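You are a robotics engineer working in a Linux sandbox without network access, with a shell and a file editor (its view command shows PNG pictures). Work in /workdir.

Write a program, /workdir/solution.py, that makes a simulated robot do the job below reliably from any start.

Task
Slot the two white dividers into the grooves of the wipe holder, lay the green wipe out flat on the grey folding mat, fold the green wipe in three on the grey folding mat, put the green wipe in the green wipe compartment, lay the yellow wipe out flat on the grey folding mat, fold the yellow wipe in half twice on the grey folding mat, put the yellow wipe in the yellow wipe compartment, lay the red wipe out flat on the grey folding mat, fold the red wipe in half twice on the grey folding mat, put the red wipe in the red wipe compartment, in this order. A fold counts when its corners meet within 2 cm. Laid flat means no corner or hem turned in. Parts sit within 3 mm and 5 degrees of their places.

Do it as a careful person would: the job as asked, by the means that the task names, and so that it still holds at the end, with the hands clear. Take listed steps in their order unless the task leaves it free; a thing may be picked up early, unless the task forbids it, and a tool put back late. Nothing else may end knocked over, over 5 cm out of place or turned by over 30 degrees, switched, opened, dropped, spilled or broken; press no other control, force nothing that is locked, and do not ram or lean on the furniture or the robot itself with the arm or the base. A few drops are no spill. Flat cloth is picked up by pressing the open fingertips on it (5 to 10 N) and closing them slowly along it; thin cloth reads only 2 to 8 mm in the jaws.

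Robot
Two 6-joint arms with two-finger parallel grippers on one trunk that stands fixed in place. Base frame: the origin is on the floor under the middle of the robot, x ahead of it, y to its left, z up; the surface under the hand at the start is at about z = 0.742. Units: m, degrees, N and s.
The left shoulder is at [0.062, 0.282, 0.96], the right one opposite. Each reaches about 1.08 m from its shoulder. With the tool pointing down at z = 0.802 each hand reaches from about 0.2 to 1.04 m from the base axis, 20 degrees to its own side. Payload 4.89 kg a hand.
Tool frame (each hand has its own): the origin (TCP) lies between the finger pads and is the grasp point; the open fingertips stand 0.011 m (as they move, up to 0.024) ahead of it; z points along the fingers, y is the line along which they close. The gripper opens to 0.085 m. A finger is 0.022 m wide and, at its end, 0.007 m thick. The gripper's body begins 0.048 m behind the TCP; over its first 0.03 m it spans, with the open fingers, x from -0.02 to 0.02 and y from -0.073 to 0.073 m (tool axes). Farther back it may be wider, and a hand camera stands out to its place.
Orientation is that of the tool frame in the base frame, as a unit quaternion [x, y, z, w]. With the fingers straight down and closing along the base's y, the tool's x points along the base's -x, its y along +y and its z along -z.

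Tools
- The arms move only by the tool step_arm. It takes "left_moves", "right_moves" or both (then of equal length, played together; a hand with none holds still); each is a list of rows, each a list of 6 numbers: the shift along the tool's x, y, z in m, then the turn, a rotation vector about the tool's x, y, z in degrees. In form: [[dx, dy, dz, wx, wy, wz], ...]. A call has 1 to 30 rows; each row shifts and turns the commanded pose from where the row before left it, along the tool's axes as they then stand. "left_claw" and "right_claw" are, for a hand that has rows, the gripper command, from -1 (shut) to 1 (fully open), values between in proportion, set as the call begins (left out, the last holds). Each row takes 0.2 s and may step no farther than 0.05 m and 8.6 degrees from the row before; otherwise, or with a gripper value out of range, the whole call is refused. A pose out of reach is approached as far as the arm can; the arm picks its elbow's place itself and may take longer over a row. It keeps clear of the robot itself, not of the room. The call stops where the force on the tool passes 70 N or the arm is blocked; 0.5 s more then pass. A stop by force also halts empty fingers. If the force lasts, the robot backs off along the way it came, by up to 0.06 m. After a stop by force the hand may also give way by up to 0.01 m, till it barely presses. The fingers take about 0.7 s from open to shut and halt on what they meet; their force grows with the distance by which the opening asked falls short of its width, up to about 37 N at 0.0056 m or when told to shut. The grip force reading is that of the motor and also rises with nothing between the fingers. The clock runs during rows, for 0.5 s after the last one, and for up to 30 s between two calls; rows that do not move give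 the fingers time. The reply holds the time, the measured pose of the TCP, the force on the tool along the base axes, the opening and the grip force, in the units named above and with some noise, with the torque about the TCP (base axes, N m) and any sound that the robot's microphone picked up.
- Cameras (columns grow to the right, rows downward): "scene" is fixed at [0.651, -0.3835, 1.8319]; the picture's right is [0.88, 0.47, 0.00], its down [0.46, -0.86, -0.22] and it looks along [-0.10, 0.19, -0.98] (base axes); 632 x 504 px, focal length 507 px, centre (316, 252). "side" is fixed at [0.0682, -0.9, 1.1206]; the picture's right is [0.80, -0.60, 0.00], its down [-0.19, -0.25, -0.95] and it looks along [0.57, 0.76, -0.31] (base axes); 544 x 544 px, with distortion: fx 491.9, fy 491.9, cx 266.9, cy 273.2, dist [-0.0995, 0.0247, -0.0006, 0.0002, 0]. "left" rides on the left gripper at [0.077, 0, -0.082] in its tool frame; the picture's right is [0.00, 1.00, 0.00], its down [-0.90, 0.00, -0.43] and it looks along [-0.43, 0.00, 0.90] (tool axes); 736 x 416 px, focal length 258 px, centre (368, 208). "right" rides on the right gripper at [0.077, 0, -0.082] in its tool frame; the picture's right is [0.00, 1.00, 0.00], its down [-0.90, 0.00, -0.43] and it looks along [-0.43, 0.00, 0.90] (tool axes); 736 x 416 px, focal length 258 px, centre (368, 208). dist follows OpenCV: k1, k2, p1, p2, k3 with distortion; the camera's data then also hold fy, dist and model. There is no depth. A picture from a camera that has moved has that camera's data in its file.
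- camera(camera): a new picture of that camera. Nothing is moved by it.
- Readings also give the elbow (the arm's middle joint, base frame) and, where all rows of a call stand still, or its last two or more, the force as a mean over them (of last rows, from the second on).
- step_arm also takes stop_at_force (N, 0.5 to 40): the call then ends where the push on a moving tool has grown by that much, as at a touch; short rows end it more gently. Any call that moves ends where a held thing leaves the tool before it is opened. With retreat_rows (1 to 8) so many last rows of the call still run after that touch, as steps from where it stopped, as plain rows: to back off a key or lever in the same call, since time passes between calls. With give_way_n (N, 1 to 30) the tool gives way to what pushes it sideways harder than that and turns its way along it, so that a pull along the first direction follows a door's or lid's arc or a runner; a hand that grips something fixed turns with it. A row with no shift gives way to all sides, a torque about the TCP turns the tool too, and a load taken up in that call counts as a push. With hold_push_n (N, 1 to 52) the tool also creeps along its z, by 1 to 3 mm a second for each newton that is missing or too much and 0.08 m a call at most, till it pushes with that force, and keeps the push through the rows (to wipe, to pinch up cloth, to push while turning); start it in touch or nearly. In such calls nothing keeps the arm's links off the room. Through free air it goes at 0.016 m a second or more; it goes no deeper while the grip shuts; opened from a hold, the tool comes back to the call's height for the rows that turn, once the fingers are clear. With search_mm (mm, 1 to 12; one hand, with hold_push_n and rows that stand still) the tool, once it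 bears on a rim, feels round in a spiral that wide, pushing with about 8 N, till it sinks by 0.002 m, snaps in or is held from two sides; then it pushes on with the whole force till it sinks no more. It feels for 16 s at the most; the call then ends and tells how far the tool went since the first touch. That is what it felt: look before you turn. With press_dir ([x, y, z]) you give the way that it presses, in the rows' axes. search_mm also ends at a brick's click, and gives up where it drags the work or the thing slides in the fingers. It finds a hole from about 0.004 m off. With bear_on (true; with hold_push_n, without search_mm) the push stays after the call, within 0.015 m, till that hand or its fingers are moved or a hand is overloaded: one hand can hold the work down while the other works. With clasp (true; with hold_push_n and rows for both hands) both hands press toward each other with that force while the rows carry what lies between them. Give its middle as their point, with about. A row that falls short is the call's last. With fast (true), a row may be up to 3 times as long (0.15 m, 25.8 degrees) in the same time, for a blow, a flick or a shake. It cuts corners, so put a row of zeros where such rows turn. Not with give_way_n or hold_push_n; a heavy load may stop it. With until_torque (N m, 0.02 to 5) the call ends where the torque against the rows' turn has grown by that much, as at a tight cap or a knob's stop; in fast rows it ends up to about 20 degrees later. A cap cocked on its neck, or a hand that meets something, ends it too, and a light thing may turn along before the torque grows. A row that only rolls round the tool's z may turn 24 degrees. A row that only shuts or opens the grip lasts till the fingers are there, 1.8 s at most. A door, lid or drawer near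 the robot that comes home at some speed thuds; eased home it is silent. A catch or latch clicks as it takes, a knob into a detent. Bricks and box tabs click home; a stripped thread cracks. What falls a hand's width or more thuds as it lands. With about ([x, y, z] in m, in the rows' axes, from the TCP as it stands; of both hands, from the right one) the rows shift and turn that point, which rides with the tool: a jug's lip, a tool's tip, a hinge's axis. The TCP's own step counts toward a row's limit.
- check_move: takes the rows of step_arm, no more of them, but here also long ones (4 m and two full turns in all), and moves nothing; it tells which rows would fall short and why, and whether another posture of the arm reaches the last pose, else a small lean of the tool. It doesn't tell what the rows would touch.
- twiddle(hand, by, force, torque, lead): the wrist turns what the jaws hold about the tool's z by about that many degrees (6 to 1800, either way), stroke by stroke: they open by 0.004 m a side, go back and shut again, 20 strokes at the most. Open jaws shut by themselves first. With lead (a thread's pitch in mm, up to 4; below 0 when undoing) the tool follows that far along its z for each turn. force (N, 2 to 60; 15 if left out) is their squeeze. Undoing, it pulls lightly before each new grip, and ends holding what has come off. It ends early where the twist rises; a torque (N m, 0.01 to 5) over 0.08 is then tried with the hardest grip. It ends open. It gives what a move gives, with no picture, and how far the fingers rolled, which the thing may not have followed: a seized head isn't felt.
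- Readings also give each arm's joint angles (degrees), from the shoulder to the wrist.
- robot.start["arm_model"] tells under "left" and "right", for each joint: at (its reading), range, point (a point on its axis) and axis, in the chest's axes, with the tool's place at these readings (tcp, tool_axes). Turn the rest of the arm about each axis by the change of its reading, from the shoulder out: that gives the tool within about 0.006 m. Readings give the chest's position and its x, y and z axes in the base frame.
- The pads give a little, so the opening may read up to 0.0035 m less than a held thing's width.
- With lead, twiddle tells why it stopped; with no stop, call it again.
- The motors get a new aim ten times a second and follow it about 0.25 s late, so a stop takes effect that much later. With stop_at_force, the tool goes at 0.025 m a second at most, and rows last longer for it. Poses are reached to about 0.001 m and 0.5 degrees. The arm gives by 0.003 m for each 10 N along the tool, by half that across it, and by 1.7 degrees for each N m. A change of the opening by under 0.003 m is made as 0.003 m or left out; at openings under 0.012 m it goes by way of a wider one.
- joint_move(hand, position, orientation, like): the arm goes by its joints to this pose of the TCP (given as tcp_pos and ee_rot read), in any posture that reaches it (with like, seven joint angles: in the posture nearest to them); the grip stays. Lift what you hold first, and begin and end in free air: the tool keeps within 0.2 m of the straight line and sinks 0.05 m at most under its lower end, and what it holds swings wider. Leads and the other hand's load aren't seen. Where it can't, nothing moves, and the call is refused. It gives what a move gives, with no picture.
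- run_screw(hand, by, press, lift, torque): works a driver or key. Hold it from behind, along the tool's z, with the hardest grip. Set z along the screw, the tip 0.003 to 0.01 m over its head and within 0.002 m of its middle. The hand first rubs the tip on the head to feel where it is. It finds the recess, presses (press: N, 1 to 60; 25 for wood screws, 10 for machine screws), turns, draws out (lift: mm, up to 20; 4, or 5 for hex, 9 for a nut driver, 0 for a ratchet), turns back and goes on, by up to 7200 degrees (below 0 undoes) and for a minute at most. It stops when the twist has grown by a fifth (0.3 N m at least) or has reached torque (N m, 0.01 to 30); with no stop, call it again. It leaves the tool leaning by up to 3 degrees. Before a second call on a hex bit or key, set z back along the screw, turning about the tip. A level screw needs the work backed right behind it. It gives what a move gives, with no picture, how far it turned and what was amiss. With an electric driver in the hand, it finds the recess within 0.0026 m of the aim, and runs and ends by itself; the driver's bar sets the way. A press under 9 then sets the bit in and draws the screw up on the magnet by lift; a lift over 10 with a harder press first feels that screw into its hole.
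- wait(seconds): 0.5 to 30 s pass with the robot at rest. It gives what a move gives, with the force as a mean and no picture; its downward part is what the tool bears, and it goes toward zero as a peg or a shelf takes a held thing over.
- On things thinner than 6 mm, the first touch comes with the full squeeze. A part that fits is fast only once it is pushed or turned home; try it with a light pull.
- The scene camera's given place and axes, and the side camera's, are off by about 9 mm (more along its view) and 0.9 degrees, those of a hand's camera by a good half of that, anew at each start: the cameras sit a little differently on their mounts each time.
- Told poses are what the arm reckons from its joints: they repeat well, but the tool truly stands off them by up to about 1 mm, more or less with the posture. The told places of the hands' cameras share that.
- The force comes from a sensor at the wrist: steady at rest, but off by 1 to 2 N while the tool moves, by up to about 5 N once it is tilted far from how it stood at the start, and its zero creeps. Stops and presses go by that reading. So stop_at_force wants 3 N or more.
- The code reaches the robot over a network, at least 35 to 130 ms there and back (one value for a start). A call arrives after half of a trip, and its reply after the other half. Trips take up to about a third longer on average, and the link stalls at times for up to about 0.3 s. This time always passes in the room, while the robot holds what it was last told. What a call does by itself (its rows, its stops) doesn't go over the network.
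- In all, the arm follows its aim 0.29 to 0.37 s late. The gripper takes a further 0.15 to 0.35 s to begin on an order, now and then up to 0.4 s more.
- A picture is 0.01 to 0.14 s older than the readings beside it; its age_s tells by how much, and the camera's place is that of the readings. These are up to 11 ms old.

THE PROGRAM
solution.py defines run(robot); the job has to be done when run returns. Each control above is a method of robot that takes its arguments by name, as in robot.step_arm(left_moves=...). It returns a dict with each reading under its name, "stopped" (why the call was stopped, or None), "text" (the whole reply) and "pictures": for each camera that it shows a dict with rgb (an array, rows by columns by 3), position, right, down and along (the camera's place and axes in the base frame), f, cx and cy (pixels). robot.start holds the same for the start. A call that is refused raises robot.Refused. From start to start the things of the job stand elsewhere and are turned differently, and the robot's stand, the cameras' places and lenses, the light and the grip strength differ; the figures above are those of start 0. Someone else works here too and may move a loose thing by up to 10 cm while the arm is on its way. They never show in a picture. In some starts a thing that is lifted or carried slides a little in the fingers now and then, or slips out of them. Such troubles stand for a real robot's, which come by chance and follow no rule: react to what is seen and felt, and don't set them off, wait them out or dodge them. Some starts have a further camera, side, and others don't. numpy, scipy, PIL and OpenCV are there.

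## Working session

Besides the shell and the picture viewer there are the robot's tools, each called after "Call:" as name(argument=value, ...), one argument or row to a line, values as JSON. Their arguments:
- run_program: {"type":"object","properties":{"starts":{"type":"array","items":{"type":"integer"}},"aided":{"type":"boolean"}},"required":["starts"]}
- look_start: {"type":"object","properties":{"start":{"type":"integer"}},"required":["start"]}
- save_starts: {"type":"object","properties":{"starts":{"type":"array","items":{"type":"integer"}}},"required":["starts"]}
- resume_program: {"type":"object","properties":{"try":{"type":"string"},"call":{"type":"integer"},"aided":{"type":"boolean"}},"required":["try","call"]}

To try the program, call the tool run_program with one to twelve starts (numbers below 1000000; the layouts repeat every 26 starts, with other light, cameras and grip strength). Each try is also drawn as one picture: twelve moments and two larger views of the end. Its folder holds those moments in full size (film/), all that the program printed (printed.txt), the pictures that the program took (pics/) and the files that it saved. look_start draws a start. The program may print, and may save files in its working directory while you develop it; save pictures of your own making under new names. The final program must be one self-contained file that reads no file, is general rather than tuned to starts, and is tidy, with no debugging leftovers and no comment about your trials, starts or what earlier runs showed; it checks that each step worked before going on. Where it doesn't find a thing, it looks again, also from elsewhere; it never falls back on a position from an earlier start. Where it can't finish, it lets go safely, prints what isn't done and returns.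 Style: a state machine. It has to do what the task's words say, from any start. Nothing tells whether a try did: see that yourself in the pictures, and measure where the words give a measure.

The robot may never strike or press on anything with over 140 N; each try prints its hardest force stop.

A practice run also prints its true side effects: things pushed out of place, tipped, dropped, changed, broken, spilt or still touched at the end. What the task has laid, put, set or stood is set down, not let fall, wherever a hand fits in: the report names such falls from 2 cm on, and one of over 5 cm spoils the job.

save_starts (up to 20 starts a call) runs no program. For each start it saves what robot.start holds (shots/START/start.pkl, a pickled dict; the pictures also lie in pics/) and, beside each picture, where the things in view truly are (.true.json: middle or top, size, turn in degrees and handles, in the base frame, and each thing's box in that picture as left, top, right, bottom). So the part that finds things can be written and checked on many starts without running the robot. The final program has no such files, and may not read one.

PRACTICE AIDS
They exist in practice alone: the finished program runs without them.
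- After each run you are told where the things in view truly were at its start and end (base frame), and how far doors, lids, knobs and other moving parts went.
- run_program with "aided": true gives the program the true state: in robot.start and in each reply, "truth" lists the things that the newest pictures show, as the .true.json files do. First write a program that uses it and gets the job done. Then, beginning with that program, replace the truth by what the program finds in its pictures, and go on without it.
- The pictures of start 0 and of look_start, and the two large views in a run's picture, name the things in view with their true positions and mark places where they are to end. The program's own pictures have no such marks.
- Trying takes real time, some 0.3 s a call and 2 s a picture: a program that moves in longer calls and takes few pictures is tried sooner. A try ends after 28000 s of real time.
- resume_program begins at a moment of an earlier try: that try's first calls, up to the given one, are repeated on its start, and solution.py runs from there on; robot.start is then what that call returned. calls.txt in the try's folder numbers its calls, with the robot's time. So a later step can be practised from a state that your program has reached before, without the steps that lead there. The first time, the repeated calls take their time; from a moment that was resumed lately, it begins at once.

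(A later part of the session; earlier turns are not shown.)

View /workdir/tmp/v.png

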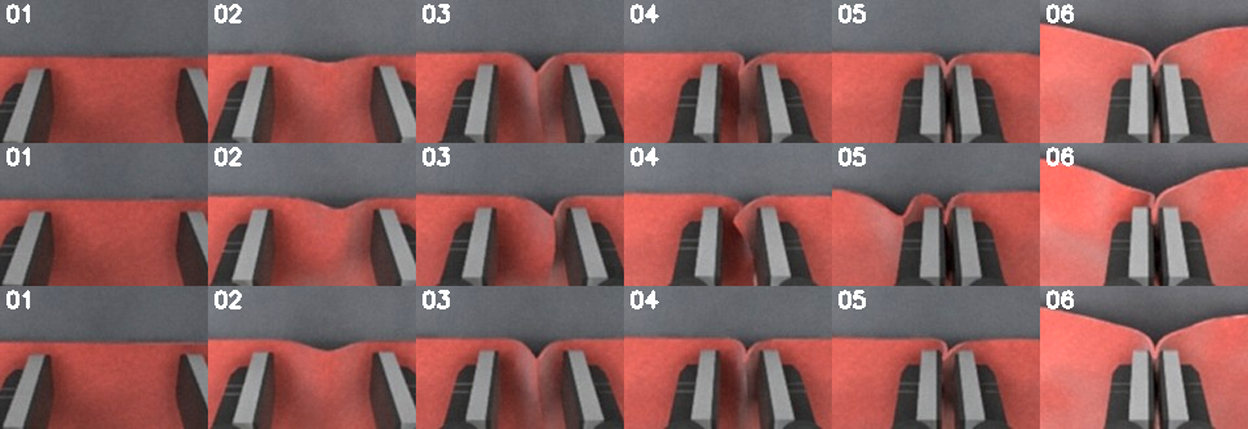

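```bash
cd /workdir && wc -l src/*.py && cat src/a_head.py src/dbg.py src/b_motion.py
```

```text
   53 src/a_head.py
  171 src/b_motion.py
  113 src/c_camera.py
  161 src/d_survey.py
   71 src/dbg.py
  110 src/e_cell.py
  164 src/f_dividers.py
  123 src/g_shape.py
  207 src/h_cloth.py
  204 src/i_flat.py
  233 src/j_fold.py
  181 src/k_job.py
 1791 total
"""Slots two dividers into a wipe holder, then flattens, folds and stows three wipes."""
from collections import Counter
from dataclasses import dataclass, replace
from enum import Enum, auto

import cv2
import numpy as np
from scipy import ndimage
from scipy.optimize import least_squares
from scipy.spatial.transform import Rotation

HANDS = ("left", "right")
SIDE = {"left": 1.0, "right": -1.0}
OTHER = {"left": "right", "right": "left"}
UP = np.array([0.0, 0.0, 1.0])


class StepFailed(Exception):
    """A step did not give the result that it should."""


def unit(v):
    v = np.asarray(v, float)
    return v / max(np.linalg.norm(v), 1e-9)


def dist(a, b):
    return float(np.linalg.norm(np.asarray(a) - np.asarray(b)))


def perp(v):
    return np.array([-v[1], v[0]])


def cross(a, b):
    return a[0] * b[1] - a[1] * b[0]


def heading(v):
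    return float(np.degrees(np.arctan2(v[1], v[0])))


def toward(degrees):
    return np.array([np.cos(np.radians(degrees)), np.sin(np.radians(degrees))])


def wrap(degrees, period=360.0):
    return (degrees + period / 2) % period - period / 2


def at(xy, z):
    return np.array([xy[0], xy[1], z], float)


import time, pickle, os, sys, json  #DBG
np.set_printoptions(precision=4, suppress=True, linewidth=200)
T0 = time.time()
def log(*a):
    with open('log.txt', 'a') as f: print(f'[{time.time()-T0:5.0f}]', *a, file=f)
NCALL = [0]
def dbg_move(arms, part, t_real, t_sim, options):
    L = arms.reading
    for t in L.get('truth') or []:
        if t['name'].endswith('wipe'): TRUTH[t['name']] = t
    s = ' '.join(f"{h[0]} {L[h+'_tcp_pos']} e{1000*dist(L[h+'_tcp_pos'],part[h][-1].pos):.0f} F{L[h+'_force']} o{L[h+'_opening']}" for h in part)
    extra = [l for l in L['text'].split('\n') if not (l.startswith(('t:', 'left_', 'right_', 'chest', 'truth')) or 'joints allow' in l)]
    log(f"  t={L['t']:.1f} ({L['t']-t_sim:.1f}s, real {time.time()-t_real:.1f})", s, options or '', (L['stopped'] or '')[:110], [e[:200] for e in extra if not L['stopped'] or e[:30] not in L['stopped']] or '')
def truth_of(reply, name):
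    return [t for t in (reply.get('truth') or []) if t['name'] == name]
def save_img(name, rgb):
    cv2.imwrite(name + '.jpg', np.ascontiguousarray(rgb[..., ::-1]), [cv2.IMWRITE_JPEG_QUALITY, 92])
def save_pkl(name, obj):
    pickle.dump(obj, open(name + '.pkl', 'wb'))
TRUTH = {}
NLOOK = [0]
def dbg_look(cell, view, reply):
    NLOOK[0] += 1
    TRUTH.pop('white divider', None)
    for t in reply.get('truth') or []:
        if t['name'] == 'white divider': TRUTH.setdefault(t['name'], []).append(t)
        else: TRUTH[t['name']] = t
    pic = dict(view.picture); pic['rgb'] = np.asarray(reply['pictures'][view.name]['rgb'])
    save_pkl(f'look{NLOOK[0]:03d}_{view.name}', {'pic': pic, 'name': view.name, 'error': cell.errors[view.name], 'gains': cell.gains[view.name], 'truth': dict(TRUTH), 'mat': cell.mat and (cell.mat.origin, cell.mat.turn), 'holder': cell.holder and (cell.holder.origin, cell.holder.turn), 't': cell.arms.reading['t']})
    log('look', NLOOK[0], view.name)
def dbg_wipe(cell, colour, tag):
    t = TRUTH.get(colour + ' wipe')
    if t:
        c = np.array(t['own_corners'])
        log('TRUTH', tag, colour, 'open', t['lies_open'], 'top', t['top_z'], 'sides', [round(dist(c[i], c[(i+1) % 4]), 3) for i in range(4)], (c - at(cell.mat.origin, 0.741)).round(3).tolist())
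def guarded(f):
    def g(robot):
        try: f(robot)
        except Exception:
            import traceback; log(traceback.format_exc()); print('EXC', traceback.format_exc()[-200:])
    return g
NSNAP = [0]
def snap(robot, hand, crop=True):
    p = np.asarray(robot.camera(camera=hand)['pictures'][hand]['rgb']); NSNAP[0] += 1
    save_img(f'snap{NSNAP[0]:02d}', p[110:340, 208:528] if crop is True else p[crop] if crop else p)
P = dict(hold=0.018, looks=60, redo=True, push3=15.0, gfar=0.005, glean=45, iron_below=35, in_right=0.013, in_left=0.016, least=0.0034, drag=0.011, scoop=0.010, least4=0.002, lean1=45, snaps=True, ropen=0.046, rpush=7.0, rlast=0.013, rstages=3, film='', gbite=0.037)
def start_number():
    try: return int(os.getcwd().split('start')[-1])
    except ValueError: return 0
def dbg_fold(cell, colour, tag):
    t = TRUTH.get(colour + ' wipe')
    if not t: return
    c = 1000 * (np.array(t['own_corners']) - at(cell.mat.origin, 0.741))
    d = c[:, None] - c[None]; d2 = np.linalg.norm(d[..., :2], axis=-1); d3 = np.linalg.norm(d, axis=-1)
    near = (d2 < 45)
    log('TRUE', tag, colour[0], t['lies_open'], ' '.join('%.0f,%.0f,%.0f' % tuple(p) for p in c), 'max2d %.0f 3d %.0f' % (d2[near].max(), d3[near].max()) if near.sum() > 4 else '')
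def dbg_hang(cloth, hand, tag):
    tip = cloth.arms.measured(hand).tip
    for t in cloth.arms.reading.get('truth') or []:
        if t['name'].endswith('wipe') and t['name'][:-5] == P.get('colour'):
            log('HANG', tag, ' '.join('%.0f,%.0f,%.0f' % tuple(p) for p in 1000 * (np.array(t['own_corners']) - tip)))
def dbg_now(cell, colour, tag):
    for t in cell.arms.reading.get('truth') or []:
        if t['name'].endswith('wipe'): TRUTH[t['name']] = t
    dbg_fold(cell, colour, tag)
def dbg_stage(cloth, grips):
    R = cloth.arms.reading
    log('STAGE', ' '.join('%s o%.0f F%.0f T%.2f' % (h[0], 1000 * R[h + '_opening'], R[h + '_force'][2], np.array(R[h + '_torque'])[:2] @ toward(g.yaw)) for h, g in grips.items()))
    for h in grips:
        if h[0] in P['film']: snap(cloth.cell.robot, h, (slice(190, 300), slice(288, 448)))

# ---------------------------------------------------------------- arms

FULL_OPENING = 0.085
TIP = 0.024                 # fingertips ahead of the TCP with the jaws nearly shut
FINGER = 0.007              # thickness of a fingertip
TOOL_LENGTH = 0.242         # wrist centre to TCP
WRIST_LINK = 0.100
WRIST_OFFSET = 0.134        # wrist centre beside the plane of the arm
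ARM_SPAN = 0.812            # upper arm and forearm, almost stretched


@dataclass(frozen=True)
class Pose:
    """A TCP pose. The hand camera faces along `yaw`; `lean` is the horizontal
    direction in which the fingers point, its length their angle from the vertical."""
    pos: np.ndarray
    yaw: float = 0.0
    lean: tuple = (0.0, 0.0)

    @property
    def axes(self):
        tilt = Rotation.from_rotvec([self.lean[1], -self.lean[0], 0.0], degrees=True)
        turn = Rotation.from_euler("z", self.yaw, degrees=True)
        return (tilt * turn).as_matrix() @ np.diag([-1.0, 1.0, -1.0])

    @property
    def tip(self):
        return self.pos + TIP * self.axes[:, 2]

    @staticmethod
    def with_tip(tip, yaw=0.0, lean=(0.0, 0.0)):
        pose = Pose(np.asarray(tip, float), yaw, tuple(lean))
        return pose.shifted(-TIP * pose.axes[:, 2])

    @staticmethod
    def from_axes(pos, axes, near_yaw):
        z = axes[:, 2]
        lean = unit(z[:2]) * np.degrees(np.arccos(np.clip(-z[2], -1, 1)))
        turn = Pose(pos, 0.0, lean).axes.T @ axes
        yaw = -np.degrees(np.arctan2(turn[1, 0], turn[0, 0]))
        return Pose(np.array(pos, float), near_yaw + wrap(yaw - near_yaw), tuple(lean))

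    def shifted(self, by):
        return replace(self, pos=self.pos + np.asarray(by, float))

    def raised(self, by):
        return self.shifted(by * UP)

    def at_height(self, z):
        return replace(self, pos=at(self.pos, z))

    def blend(self, other, t):
        lean = (1 - t) * np.asarray(self.lean) + t * np.asarray(other.lean)
        return Pose((1 - t) * self.pos + t * other.pos, (1 - t) * self.yaw + t * other.yaw, tuple(lean))

    def angle_to(self, other):
        return float(np.hypot(self.yaw - other.yaw, dist(self.lean, other.lean)))


def eased(poses, rows):
    if rows == 1:
        return poses
    table = np.array([[*p.pos, p.yaw, *p.lean] for p in poses])
    table = np.pad(table, ((rows - 1, rows - 1), (0, 0)), mode="edge")
    means = np.lib.stride_tricks.sliding_window_view(table, rows, axis=0).mean(axis=-1)
    return [Pose(m[:3], m[3], tuple(m[4:])) for m in means]


def claw_for(opening):
    return float(np.clip(2 * opening / FULL_OPENING - 1, -1, 1))


class Arms:
    """Turns paths of poses into step_arm calls and keeps track of the commanded poses."""

    def __init__(self, robot):
        self.robot = robot
        self.reading = robot.start
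        chest = np.array(robot.start["chest position"])
        self.shoulder = {h: chest + robot.start["arm_model"][h]["point"][0] for h in HANDS}
        self.aim = {h: self.measured(h) for h in HANDS}

    def measured(self, hand):
        axes = Rotation.from_quat(self.reading[hand + "_ee_rot"]).as_matrix()
        joints = self.reading[hand + "_joint angles"]
        return Pose.from_axes(self.reading[hand + "_tcp_pos"], axes, SIDE[hand] * (joints[-1] - joints[0]))

    def opening(self, hand):
        return self.reading[hand + "_opening"]

    def force(self, hand):
        return np.array(self.reading.get(hand + "_mean force", self.reading[hand + "_force"]))

    def links(self, hand, pose):
        """The wrist centre, the end of the forearm and the heading of the arm's plane."""
        z = pose.axes[:, 2]
        centre = pose.pos - TOOL_LENGTH * z
        out = (centre - self.shoulder[hand])[:2]
        offset = np.degrees(np.arcsin(min(1.0, WRIST_OFFSET / np.linalg.norm(out))))
        azimuth = heading(out) + SIDE[hand] * offset
        normal = at(perp(toward(azimuth)), 0.0)
        forearm_end = centre - WRIST_LINK * unit(np.cross(z, normal)) + SIDE[hand] * WRIST_OFFSET * normal
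        return centre, forearm_end, azimuth

    def spare_reach(self, hand, pose):
        """How far the pose is inside the arm's reach (m); below zero it is out of reach."""
        _, forearm_end, azimuth = self.links(hand, pose)
        span = dist(forearm_end, self.shoulder[hand])
        return min(ARM_SPAN - span, span - 0.17, (165.0 - abs(pose.yaw - azimuth)) / 100)

    def within_reach(self, hand, pose, level=False, spare=0.012):
        """The pose, leaned outward about the fingertips as far as the reach asks for.
        With `level` it leans only about the closing line, so both fingertips stay equally high."""
        out = unit((pose.pos - self.shoulder[hand])[:2])
        if level:
            out = toward(pose.yaw) * np.sign(out @ toward(pose.yaw))
        tries = [Pose.with_tip(pose.tip, pose.yaw, np.asarray(pose.lean) + angle * out) for angle in range(0, 46, 3)]
        fitting = [p for p in tries if self.spare_reach(hand, p) >= spare]
        return fitting[0] if fitting else max(tries, key=lambda p: self.spare_reach(hand, p))

    def move(self, paths, step=0.048, opening=None, rest=0, ease=1, **options):
        """Leads one or both hands through their poses; returns why it was stopped, or None.
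        `ease` spreads each change of speed over so many rows, which keeps a hanging cloth from swinging."""
        paths = {h: [p] if isinstance(p, Pose) else list(p) for h, p in paths.items()}
        turn_step = 24.0 if options.get("fast") else 8.3
        poses = {h: [self.aim[h]] for h in paths}
        for goals in zip(*paths.values()):
            legs = [(h, poses[h][-1], goal) for h, goal in zip(paths, goals)]
            count = max(max(dist(a.pos, b.pos) / step, a.angle_to(b) / turn_step) for _, a, b in legs)
            count = max(1, int(np.ceil(count)))
            for h, a, b in legs:
                poses[h] += [a.blend(b, k / count) for k in range(1, count + 1)]
        for h in paths:
            poses[h] = eased(poses[h], ease) + [poses[h][-1]] * rest
        total = len(next(iter(poses.values()))) - 1
        for first in range(0, total, 30):
            part = {h: poses[h][first:first + 31] for h in paths}
            call = {h + "_moves": [self._row(a, b) for a, b in zip(p, p[1:])] for h, p in part.items()}
            if opening is not None:
                call.update({h + "_claw": claw_for(opening) for h in paths})
            t_real, t_sim = time.time(), self.reading["t"]  #DBG
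            self.reading = self.robot.step_arm(**call, **options)
            dbg_move(self, part, t_real, t_sim, options)  #DBG
            for h in paths:
                self._track(h, part[h][-1], pressing=bool(options.keys() & {"hold_push_n", "stop_at_force"}))
            if self.reading["stopped"]:
                return self.reading["stopped"]
        return None

    def grip(self, hands, opening, rest=0, **options):
        return self.move({h: self.aim[h] for h in hands}, opening=opening, rest=rest, **options)

    def wait(self, seconds):
        self.reading = self.robot.wait(seconds=seconds)

    def _track(self, hand, wanted, pressing):
        """Where the arm did not get to its aim, the robot goes on from where the tool stands."""
        actual = self.measured(hand)
        if pressing:
            along = actual.axes[:, 2]
            actual = actual.shifted(0.0003 * max(0.0, -self.force(hand) @ along) * along)
        arrived = dist(actual.pos, wanted.pos) < 0.0012 and actual.angle_to(wanted) < 0.7
        self.aim[hand] = wanted if arrived else actual

    @staticmethod
    def _row(a, b):
        shift = a.axes.T @ (b.pos - a.pos)
        turn = Rotation.from_matrix(a.axes.T @ b.axes).as_rotvec(degrees=True)
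        return [round(float(v), 6) for v in (*shift, *turn)]
```

```bash
cd /workdir && cat src/h_cloth.py src/j_fold.py
```

```text
# ---------------------------------------------------------------- handling cloth

PLY = 0.001                 # thickness of one layer
BITE = 0.034                # how much cloth a pinch gathers at a hem
PINCH_OPENING = 0.039
HELD = 0.0005               # the jaws read more than this with cloth between them
JAMMED = 0.0055             # and more than this where the gathered cloth stands crosswise between them


def tip_shortfall(opening):
    """How far the fingertips stand back from their shut position at this opening."""
    return 0.0567 - np.sqrt(0.057 ** 2 - (opening / 2 - 0.006) ** 2)


def spreading_lean(apart):
    """Hands that work close together lean away from each other."""
    return float(np.interp(apart, (0.10, 0.23), (30.0, 0.0)))


@dataclass(frozen=True)
class Grip:
    """A pinch across an edge of a wipe. The inner finger stays where it is set down on the cloth;
    the outer one runs along the ground and gathers all layers against it."""
    edge: np.ndarray
    inward: np.ndarray
    yaw: float
    layers: int = 1
    lean: float = 0.0       # about the closing line, the fingers pointing along the yaw
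    ground: float = MAT_Z
    bite: float = BITE

    @property
    def opening(self):
        return self.bite + 0.005

    @property
    def push(self):
        return (7.0, 7.0, 10.0, P['push3'])[self.layers]

    @property
    def stages(self):
        return (0.026, 0.013, 0.0) if self.layers < 3 else tuple(np.linspace(self.opening, 0.014, round(self.bite / 0.01) + 1)[1:])

    def pose(self, opening):
        """The hand tilts as it shuts, so that the outer finger stays down."""
        gap = max(opening, 0.006)
        if self.layers < 2:
            slope = (self.layers + 1) * PLY / (self.opening + FINGER)
        else:
            slope = (self.layers + 1) / 2 * PLY / (gap + FINGER)
        height = self.ground + slope * (gap / 2 + FINGER) + 0.011 * abs(np.sin(np.radians(self.lean)))
        lean = np.degrees(np.arcsin(slope)) * self.inward + self.lean * toward(self.yaw)
        pose = Pose.with_tip(at(self.edge + (self.bite - gap / 2) * self.inward, height), self.yaw, lean)
        return pose.shifted(tip_shortfall(opening) * pose.axes[:, 2])


@dataclass(frozen=True)
class Ridge:
    """A pinch on the line of a fold, which runs along the yaw. Both fingers draw the cloth in and raise it."""
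    middle: np.ndarray
    yaw: float
    lean: float = 0.0       # as for a Grip
    opening = property(lambda self: P['ropen'])
    push = property(lambda self: P['rpush'])
    stages = property(lambda self: tuple(np.linspace(P['ropen'], P['rlast'], P['rstages'] + 1)[1:]))

    def pose(self, opening):
        height = MAT_Z + 0.011 * abs(np.sin(np.radians(self.lean)))
        pose = Pose.with_tip(at(self.middle, height), self.yaw, self.lean * toward(self.yaw))
        return pose.shifted(tip_shortfall(opening) * pose.axes[:, 2])


class Cloth:
    """What the hands do with a wipe."""

    def __init__(self, cell):
        self.cell, self.arms = cell, cell.arms

    def fitted(self, hand, grip):
        """The grip, leaned as far as the arm's reach asks for; None if it is out of reach."""
        out = np.sign((grip.edge - self.arms.shoulder[hand][:2]) @ toward(grip.yaw))
        for extra in range(0, 31, 3):
            leaned = replace(grip, lean=grip.lean + out * extra)
            pose = leaned.pose(grip.opening)
            if min(self.arms.spare_reach(hand, p) for p in (pose, pose.raised(0.045))) > 0.01:
                return leaned
            if out * grip.lean < 0:
                break
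        return None

    def holds(self, hands):
        return all(self.arms.opening(h) > HELD for h in hands)

    def approach(self, poses, opening, colour, shape):
        """Brings the hands down to their poses, after a last look whether the wipe still lies as `shape` has it."""
        goals = {h: self.cell.parked(h) for h in HANDS} | {h: pose.raised(0.042) for h, pose in poses.items()}
        self.cell.travel(goals, opening=opening)
        if has_moved(self.cell.look(next(iter(poses))), colour, shape):
            raise StepFailed("the wipe has been moved")
        if self.arms.move(poses, step=0.022):
            raise StepFailed("a hand met something above the wipe")

    def pinch(self, grips, colour, shape):
        """Presses the open fingertips on the cloth and closes them slowly along it."""
        arms, kind = self.arms, max(grips.values(), key=lambda grip: grip.push)
        poses = {h: grip.pose(kind.opening) for h, grip in grips.items()}
        self.approach({h: pose.raised(0.004 if kind.stages[-1] else 0.003) for h, pose in poses.items()}, kind.opening, colour, shape)
        arms.grip(grips, None, rest=2, hold_push_n=kind.push)
        for opening in kind.stages:
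            if kind.stages[-1]: dbg_stage(self, grips)  #DBG
            lift = {h: arms.aim[h].pos[2] - poses[h].pos[2] for h in grips}
            poses = {h: grip.pose(opening) for h, grip in grips.items()}
            arms.move({h: poses[h].raised(lift[h]) for h in grips}, opening=opening, hold_push_n=kind.push)
        if kind.stages[-1]:
            dbg_stage(self, grips)  #DBG
            arms.move({h: arms.aim[h].raised(0.0003 * kind.push) for h in grips})
            arms.grip(grips, 0.0)
        else:
            self.settle(grips)
        log('PINCH', [(h[0], getattr(g, 'layers', 'R'), round(g.lean), arms.opening(h)) for h, g in grips.items()])  #DBG
        if not self.holds(grips):
            raise StepFailed("the pinch did not catch the wipe")

    def settle(self, hands):
        """Shuts the jaws firmly; where the gathered cloth jams them, they ease and shut again."""
        arms = self.arms
        if max(arms.opening(h) for h in hands) > 0.003:
            arms.grip(hands, 0.0)
        jammed = [h for h in hands if arms.opening(h) > JAMMED]
        if jammed:
            arms.grip(jammed, max(arms.opening(h) for h in jammed) + 0.006)
            arms.grip(jammed, 0.0)

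    def carry(self, paths, **options):
        """Leads the holding hands through their poses."""
        arms = self.arms
        stopped = arms.move({h: [arms.within_reach(h, p) for p in path] for h, path in paths.items()}, **options)
        if not self.holds(paths):
            raise StepFailed("the wipe slipped from the fingers")
        if stopped and "stop_at_force" not in options:
            raise StepFailed("a hand met something on its way")

    def smooth_off(self, ways, layers):
        """Lets go, and strokes the gathered edge flat with the hind finger."""
        arms, opening = self.arms, 0.05
        arms.grip(ways, opening)
        paths = {}
        for h, way in ways.items():
            here = arms.aim[h]
            level = here.raised(MAT_Z + (layers + 3.5) * PLY - tip_shortfall(opening) - here.tip[2])
            reach = opening / 2 + BITE + 0.006
            paths[h] = [level, level.shifted(at(reach * way, 0.0)), level.shifted(at(reach * way, 0.05))]
        arms.move({h: [arms.within_reach(h, p, level=True) for p in path] for h, path in paths.items()}, step=0.014)

    def draw_out(self, hand):
        """Hangs the wipe from one hand and lays it out aslant across the mat."""
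        mat, here = self.cell.mat, self.arms.aim[hand]
        start, end = mat.place((-0.15, -0.10)), mat.place((0.11, 0.15))
        way = unit(end - start)
        yaw = heading(way) - 90
        self.carry({hand: [Pose.with_tip(at(here.tip, MAT_Z + 0.32), here.yaw),
                           Pose.with_tip(at(start, MAT_Z + 0.39), yaw)]}, ease=4)
        self.carry({hand: [Pose.with_tip(at(start, MAT_Z + 0.33), yaw),
                           Pose.with_tip(at(end, MAT_Z + 0.010), yaw)]}, step=0.04, ease=4)
        self.smooth_off({hand: way}, 4)

    def spread(self):
        """Hangs the wipe taut between both hands and draws it over the table's edge onto the mat."""
        mat, arms = self.cell.mat, self.arms

        def poses(width, lean, *places):
            middle = 0.012 + max(0.0, width / 2 - 0.13)
            yaws = {h: mat.turn - 90 * SIDE[h] for h in HANDS}
            return {h: [Pose.with_tip(at(mat.place((x, middle + SIDE[h] * width / 2)), MAT_Z + z), yaws[h],
                                      lean * toward(yaws[h])) for x, z in places] for h in HANDS}

        width = dist(arms.aim["left"].tip, arms.aim["right"].tip)
        lean = spreading_lean(width)
        paths = poses(width, lean, (-0.12, 0.30), (-0.215, 0.30))
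        self.carry({h: [arms.aim[h].raised(0.10)] + paths[h] for h in HANDS}, ease=3)
        self.carry(poses(0.37, lean, (-0.215, 0.30)), step=0.01, stop_at_force=3)
        width = dist(arms.aim["left"].tip, arms.aim["right"].tip) - 0.006
        log('width', round(width, 3))  #DBG
        self.carry(poses(width, spreading_lean(width), (-0.215, 0.20), (-0.08, 0.12), (0.105, 0.006)), step=0.035, ease=4)
        self.smooth_off({h: toward(mat.turn) for h in HANDS}, 1)

    def stroke(self, hand, start, end):
        """Strokes just above the cloth with the shut fingers, which lays down what stands up."""
        yaw = wrap(heading(end - start) + 90, 180)
        first, last = (Pose.with_tip(at(p, MAT_Z + 3.5 * PLY), yaw) for p in (start, end))
        path = [self.arms.within_reach(hand, p) for p in (first.raised(0.04), first, last, last.raised(0.04))]
        self.cell.travel({hand: path[0], OTHER[hand]: self.cell.parked(OTHER[hand])}, opening=0.0)
        self.arms.move({hand: path[1:]}, step=0.016)

    def let_go(self):
        """Frees the hands after a mishap. A wipe that hangs from a hand is laid on the mat first."""
        arms = self.arms
        holding = [h for h in HANDS if HELD < arms.opening(h) < 0.02 and arms.aim[h].tip[2] > MAT_Z + 0.03]
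        for hand in HANDS:
            if hand not in holding[:1] and arms.opening(hand) < 0.03:
                arms.grip([hand], PINCH_OPENING)
        if holding:
            hand, other = holding[0], OTHER[holding[0]]
            arms.move({other: arms.within_reach(other, arms.aim[other].shifted((0.0, 0.06 * SIDE[other], 0.06)))})
            self.cell.travel({other: self.cell.parked(other)})
            self.draw_out(hand)

# ---------------------------------------------------------------- folding and putting away

# A wipe's size along the mat's x and y, as shares of its side: flat, and after each fold.
IN_THREE = ((1.0, 1.0), (1 / 3, 1.0))
IN_HALF_TWICE = ((1.0, 1.0), (1 / 2, 1.0), (1 / 2, 1 / 2))
FOLDS = {"green": IN_THREE, "yellow": IN_HALF_TWICE, "red": IN_HALF_TWICE}
EASY_REACH = (0.60, -0.03)   # both arms have reach to spare here
BEYOND_EDGE = -0.23         # along the mat's x: a wipe that hangs here is clear of the table


def scoop_pose(nose, inward, depth, opening, lean=35.0):
    """Slanted jaws around a fold that stands up; the lower finger skims the mat, `depth` inside the fold's nose."""
    angle = np.radians(lean)
    tip = at(nose + depth * inward, MAT_Z + 0.0005 + FINGER * np.sin(angle))
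    tip += max(opening, 0.004) / 2 * at(np.cos(angle) * inward, np.sin(angle))
    pose = Pose.with_tip(tip, wrap(heading(inward) - 90), lean * inward)
    return pose.shifted(tip_shortfall(opening) * pose.axes[:, 2])


class Folder:
    """Folds a wipe that lies flat on the mat and puts it in its compartment.
    A fold is made by pinching up its line with both hands and laying it down to one side."""

    def __init__(self, cell, cloth, colour):
        self.cell, self.arms, self.cloth, self.colour = cell, cell.arms, cloth, colour
        self.compartment = Frame(cell.holder.place(LABELS[colour]), cell.holder.turn)
        self.side = WIPE_SIDE
        x, y = np.clip(cell.mat.local(np.array(EASY_REACH)), (-0.02, -0.05), (0.08, 0.05))
        self.landings = ((x, 0.012), (x, y))        # where on the mat the two folds of a square are set down

    def has_size(self, sheet, folds, frame):
        """Whether the outline is that of the wipe after so many true folds."""
        excess = sheet.size_in(frame) - self.side * np.array(FOLDS[self.colour][folds])[:, None]
        log('SIZE', folds, (1000 * excess).round().tolist(), 'miss', (1000 * sheet.missing).round(), 'dent', (1000 * sheet.dents).round())  #DBG
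        return -0.03 < excess.min() and excess.max() < 0.025 and sheet.missing.max() < 0.025 and sheet.dents.max() < 0.015

    def measure(self, folds):
        """The folded wipe's outline, seen from straight above the last fold, which stands up; None if it is amiss."""
        if FOLDS[self.colour] is IN_THREE:
            hand, target, height, yaw = "right", (0.10, 0.0), 0.36, 0.0
        elif folds == 1:
            hand, target, height, yaw = "right", np.add(self.landings[0], (-0.02, 0.0)), 0.33, 0.0
        else:
            hand, target, height, yaw = "right", self.landings[1], 0.33, 90.0
        mat = self.cell.mat
        view = self.cell.look_at(hand, mat.place(target), height, mat.turn + yaw)
        shape, whole = wipe_shape(view, self.colour, self.cell.holder, mat.origin, z=MAT_Z + 2 * folds * PLY)
        dbg_fold(self.cell, self.colour, f'look{folds}')  #DBG
        if not whole:
            return None
        sheet = Sheet(shape)
        log('OUT', (1000 * mat.local(sheet.in_frame(mat))).round().astype(int).tolist())  #DBG
        if folds == 2 and P['snaps']:  #DBG
            nr = sheet.in_frame(mat)[0]  #DBG
            self.cell.travel({'right': Pose.with_tip(at(nr + 0.02 * toward(45), MAT_Z + 0.05), 45.0, 25 * toward(45))}); self.cell.look('right')  #DBG
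        return sheet if self.has_size(sheet, folds, mat) and sheet.is_square_to(mat) else None

    def fold(self, sheet, folds):
        """Makes the fold that comes after so many folds."""
        if folds == 0:
            self.side = sheet.sides.mean()
        if FOLDS[self.colour] is IN_THREE:
            self.fold_in_three(sheet)
        elif folds == 0:
            self.fold_in_half(sheet)
        else:
            self.fold_in_half_again(sheet)

    def fold_in_three(self, sheet):
        """The line a third in from the near hem goes onto the far hem; the near third trails and lies on top."""
        near_right, far_right, far_left, near_left = sheet.in_frame(self.cell.mat)
        way = unit(far_left + far_right - near_left - near_right)
        sides = {"left": (near_left, far_left), "right": (near_right, far_right)}
        grips = {h: Ridge(near + 0.3125 * (far - near) - SIDE[h] * 0.015 * perp(way), heading(way) - 90 * SIDE[h])
                 for h, (near, far) in sides.items()}
        self.cloth.pinch(grips, self.colour, sheet.shape)

        def path(lean):
            return self.swing(way, (0.03, 0.045, 0.0), (0.075, 0.088, 0.0), (0.10, 0.086, 0.2 * lean),
                              (0.135, 0.045, 0.67 * lean), (0.5625 * self.side + P['gfar'], 0.009, lean))

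        lean = next((lean for lean in range(P['glean'], 0, -5)
                     if all(self.arms.spare_reach(h, poses[-1]) > 0.04 for h, poses in path(lean).items())), 0)
        log('lean', lean)  #DBG
        self.cloth.carry(path(lean), step=0.018, ease=2)
        self.slip_off(way)
        dbg_now(self.cell, self.colour, 'turned')  #DBG
        if lean < P['iron_below']:
            self.pat_down({h: far - SIDE[h] * 0.015 * perp(way) for h, (_, far) in sides.items()}, way)

    def fold_in_half(self, sheet):
        """The fold comes to lie at the far side and the two hems at the near side."""
        near_right, far_right, far_left, near_left = sheet.in_frame(self.cell.mat)
        right, left = (near_right + far_right) / 2, (near_left + far_left) / 2
        leftward = unit(left - right)
        grips = {"left": Ridge(left - 0.015 * leftward, heading(-leftward)), "right": Ridge(right + 0.015 * leftward, heading(leftward))}
        self.cloth.pinch(grips, self.colour, sheet.shape)
        self.drape(self.landings[0], P['lean1'], 0.008)
        self.slip_off(toward(self.cell.mat.turn))

    def fold_in_half_again(self, sheet):
        """The hands turn the wipe by a quarter, and leave the new fold standing, so that a hand can get around it."""
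        near_right, far_right, far_left, near_left = sheet.in_frame(self.cell.mat)
        near, far = (near_right + near_left) / 2, (far_right + far_left) / 2
        ahead = perp(unit(near_right + far_right - near_left - far_left))
        grips = {"right": Ridge(near + P['in_right'] * ahead, heading(ahead), 25.0),
                 "left": Ridge(far - P['in_left'] * ahead, heading(ahead), -25.0)}
        self.stagger(replace(grips["right"], middle=near + 0.018 * ahead), sheet.shape)
        self.cloth.pinch(grips, self.colour, sheet.shape)
        dbg_now(self.cell, self.colour, 'pinched')  #DBG
        self.drape(self.landings[1], 0.0, 0.009)
        self.arms.grip(HANDS, 0.018, rest=1)
        self.arms.move({h: self.arms.aim[h].shifted(-0.06 * self.arms.aim[h].axes[:, 2]) for h in HANDS}, step=0.015)

    def stagger(self, ridge, shape):
        """Pushes the upper hem back a little, so that the fingers will bear on the lower one too."""
        arms = self.arms
        self.cloth.approach({"right": ridge.pose(ridge.opening).raised(0.004)}, ridge.opening, self.colour, shape)
        arms.grip(["right"], None, rest=3, hold_push_n=3)
        arms.move({"right": arms.aim["right"].shifted(at(P['drag'] * toward(ridge.yaw), 0.0))}, step=0.005, hold_push_n=3)
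        arms.move({"right": arms.aim["right"].raised(0.03)}, step=0.02)

    def swing(self, way, *places):
        """Paths for both hands; a place is a distance along `way`, a height and a lean backward."""
        return {h: [Pose.with_tip(at(here.tip[:2] + along * way, MAT_Z + z), here.yaw, np.asarray(here.lean) - lean * way)
                    for along, z, lean in places] for h, here in self.arms.aim.items()}

    def drape(self, landing, lean, low):
        """Hangs both halves from the pinched line beyond the table's edge, and draws them over it onto the mat."""
        arms, mat = self.arms, self.cell.mat
        tips = {h: arms.aim[h].tip[:2] for h in HANDS}
        held = Frame(sum(tips.values()) / 2, heading(tips["left"] - tips["right"]) - 90)
        start, end = held.origin, mat.place((BEYOND_EDGE, landing[1]))
        turn, paths = wrap(mat.turn - held.turn), {}
        for h, here in arms.aim.items():
            def pose(middle, share, z):
                frame = Frame(middle, held.turn + share * turn)
                return Pose.with_tip(at(frame.place(held.local(tips[h])), MAT_Z + z), here.yaw + share * turn,
                                     Frame(middle, share * turn).direction(here.lean))
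            paths[h] = [pose(start + t * (end - start), t, 0.155) for t in np.linspace(0.0, 1.0, 7)] + [pose(end, 1.0, 0.155)]
        self.cloth.carry(paths, step=0.035, ease=3)
        dbg_hang(self.cloth, 'right', 'high')  #DBG
        if P['snaps']: snap(self.cell.robot, 'right', (slice(100, 416), slice(168, 568)))  #DBG
        way, length = toward(mat.turn), landing[0] - BEYOND_EDGE
        while lean and min(arms.spare_reach(h, p[0]) for h, p in self.swing(way, (length, low, lean)).items()) < 0.04:
            lean -= 5
        self.cloth.carry(self.swing(way, (0.0, 0.085, 0.0), (0.08, 0.065, 0.0), (length - 0.045, 0.035, 0.6 * lean), (length, low, lean)),
                         step=0.022, ease=2)

    def slip_off(self, way):
        """Opens the leaning jaws and draws them off over the fold."""
        arms = self.arms
        arms.move({h: arms.aim[h].raised(0.005) for h in HANDS}, opening=0.016, rest=1)
        arms.move({h: [arms.within_reach(h, arms.aim[h].shifted(at(ahead * way, up))) for ahead, up in ((0.025, 0.012), (0.035, 0.06))]
                   for h in HANDS}, step=0.015)

    def pat_down(self, ends, way):
        """The shut fingers come from behind, tip over the ends of a fold that stands up and press them."""
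        arms = self.arms

        def poses(*places):
            return {h: [arms.within_reach(h, Pose.with_tip(at(end - back * way, MAT_Z + 3 * PLY + up), arms.aim[h].yaw))
                        for back, up in places] for h, end in ends.items()}

        arms.move(poses((0.040, 0.05), (0.036, 0.020)), opening=0.0, step=0.025)
        arms.move(poses((0.022, 0.014), (0.014, 0.008), (0.009, 0.002)), step=0.009, rest=1)
        arms.move(poses((0.009, 0.05)), step=0.025)

    def stow(self, sheet):
        if FOLDS[self.colour] is IN_THREE:
            self.stow_strip(sheet)
        else:
            self.stow_square(sheet)

    def inside(self, yaw, *places):
        """Poses with the fingertips at places in the compartment's frame."""
        return [Pose.with_tip(at(self.compartment.place((x, y)), z), self.compartment.turn + yaw) for x, y, z in places]

    def stow_strip(self, sheet):
        """The right hand takes the strip by its right end and tows it over the wall into its compartment."""
        arms, opening = self.arms, 0.04
        near_right, far_right, far_left, near_left = sheet.in_frame(self.cell.mat)
        right, left = (near_right + far_right) / 2, (near_left + far_left) / 2
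        grip = Grip(right, unit(left - right), heading(left - right) - 90, 3, bite=P['gbite'])
        self.cloth.pinch({"right": self.cloth.fitted("right", grip) or grip}, self.colour, sheet.shape)
        dbg_now(self.cell, self.colour, 'pinched')  #DBG
        aside = -np.clip(self.compartment.local(left)[0], -0.04, 0.04)      # steering wide brings the tail into line
        path = self.inside(0.0, (0.8 * aside, 0.19, RIM_Z + 0.055), (0.5 * aside, 0.0, RIM_Z + 0.05),
                           (0.0, -0.06, RIM_Z + 0.01), (0.0, -0.142 + grip.bite, FLOOR_Z + 0.008))
        if P['snaps']: snap(self.cell.robot, 'right', (slice(100, 416), slice(168, 568)))  #DBG
        self.cloth.carry({"right": [arms.aim["right"].raised(0.06)]}, step=0.025, ease=2)
        dbg_now(self.cell, self.colour, 'pinched up')  #DBG
        if P['snaps']: snap(self.cell.robot, 'right', (slice(100, 416), slice(168, 568)))  #DBG
        self.cloth.carry({"right": path}, step=0.025, ease=2)
        arms.grip(["right"], opening)
        low = FLOOR_Z + 0.0065 - tip_shortfall(opening)
        arms.move({"right": self.inside(0.0, (0.0, -0.142 + grip.bite, low), (0.0, -0.133, low), (0.0, -0.133, low + 0.07))}, step=0.014)

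    def stow_square(self, sheet):
        """The right hand takes the square by its last fold, hangs it outside the compartment and draws it in over the wall."""
        arms, opening = self.arms, 0.028
        _, far_right, far_left, _ = sheet.in_frame(self.cell.mat)
        nose, inward = (far_right + far_left) / 2, perp(unit(far_left - far_right))
        self.cloth.approach({"right": scoop_pose(nose, inward, -0.008, opening)}, opening, self.colour, sheet.shape)
        arms.move({"right": scoop_pose(nose, inward, P['scoop'], opening)}, step=0.006)
        for opening in (0.018, 0.0):
            arms.move({"right": scoop_pose(nose, inward, P['scoop'], opening)}, opening=opening, rest=2)
        log('PINCH', arms.opening('right'))  #DBG
        dbg_now(self.cell, self.colour, 'pinched')  #DBG
        if arms.opening("right") < P['least4']:
            raise StepFailed("the fingers did not get around the fold")
        here = arms.aim["right"]
        lifted = [Pose.with_tip(at(here.tip[:2] + 0.02 * inward, MAT_Z + 0.06), here.yaw, 15 * inward),
                  Pose.with_tip(at(here.tip[:2] + 0.07 * inward, RIM_Z + 0.16), here.yaw)]
        self.cloth.carry({"right": lifted + self.inside(90.0, (-0.13, 0.0, RIM_Z + 0.16))}, step=0.035, ease=3)
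        dbg_hang(self.cloth, 'right', 'high %.4f' % self.arms.opening('right'))  #DBG
        self.cloth.carry({"right": self.inside(90.0, (-0.13, 0.0, RIM_Z + 0.09), (-0.06, 0.0, RIM_Z + 0.08),
                                               (0.01, 0.0, RIM_Z + 0.035), (0.056, 0.0, FLOOR_Z + 0.008))}, step=0.022, ease=2)
        arms.grip(["right"], 0.02, rest=1)
        arms.move({"right": arms.aim["right"].raised(0.08)}, step=0.02)

    def is_stowed(self):
        """Whether the wipe lies folded within the walls of its compartment."""
        place = self.compartment
        view = self.cell.look_at("right", place.origin, 0.33)
        dbg_fold(self.cell, self.colour, 'STOWED')  #DBG
        shape, whole = wipe_shape(view, self.colour, self.cell.holder, place.origin, 0.25, FLOOR_Z + 0.005)
        if not whole:
            return False
        beyond = (np.abs(place.local(shape.points)) - COMPARTMENT_HALF[self.colour]).max()
        log('BEYOND', round(1000 * beyond), (1000 * place.local(shape.middle)).round())  #DBG
        return self.has_size(Sheet(shape), -1, place) and beyond < 0.008
```

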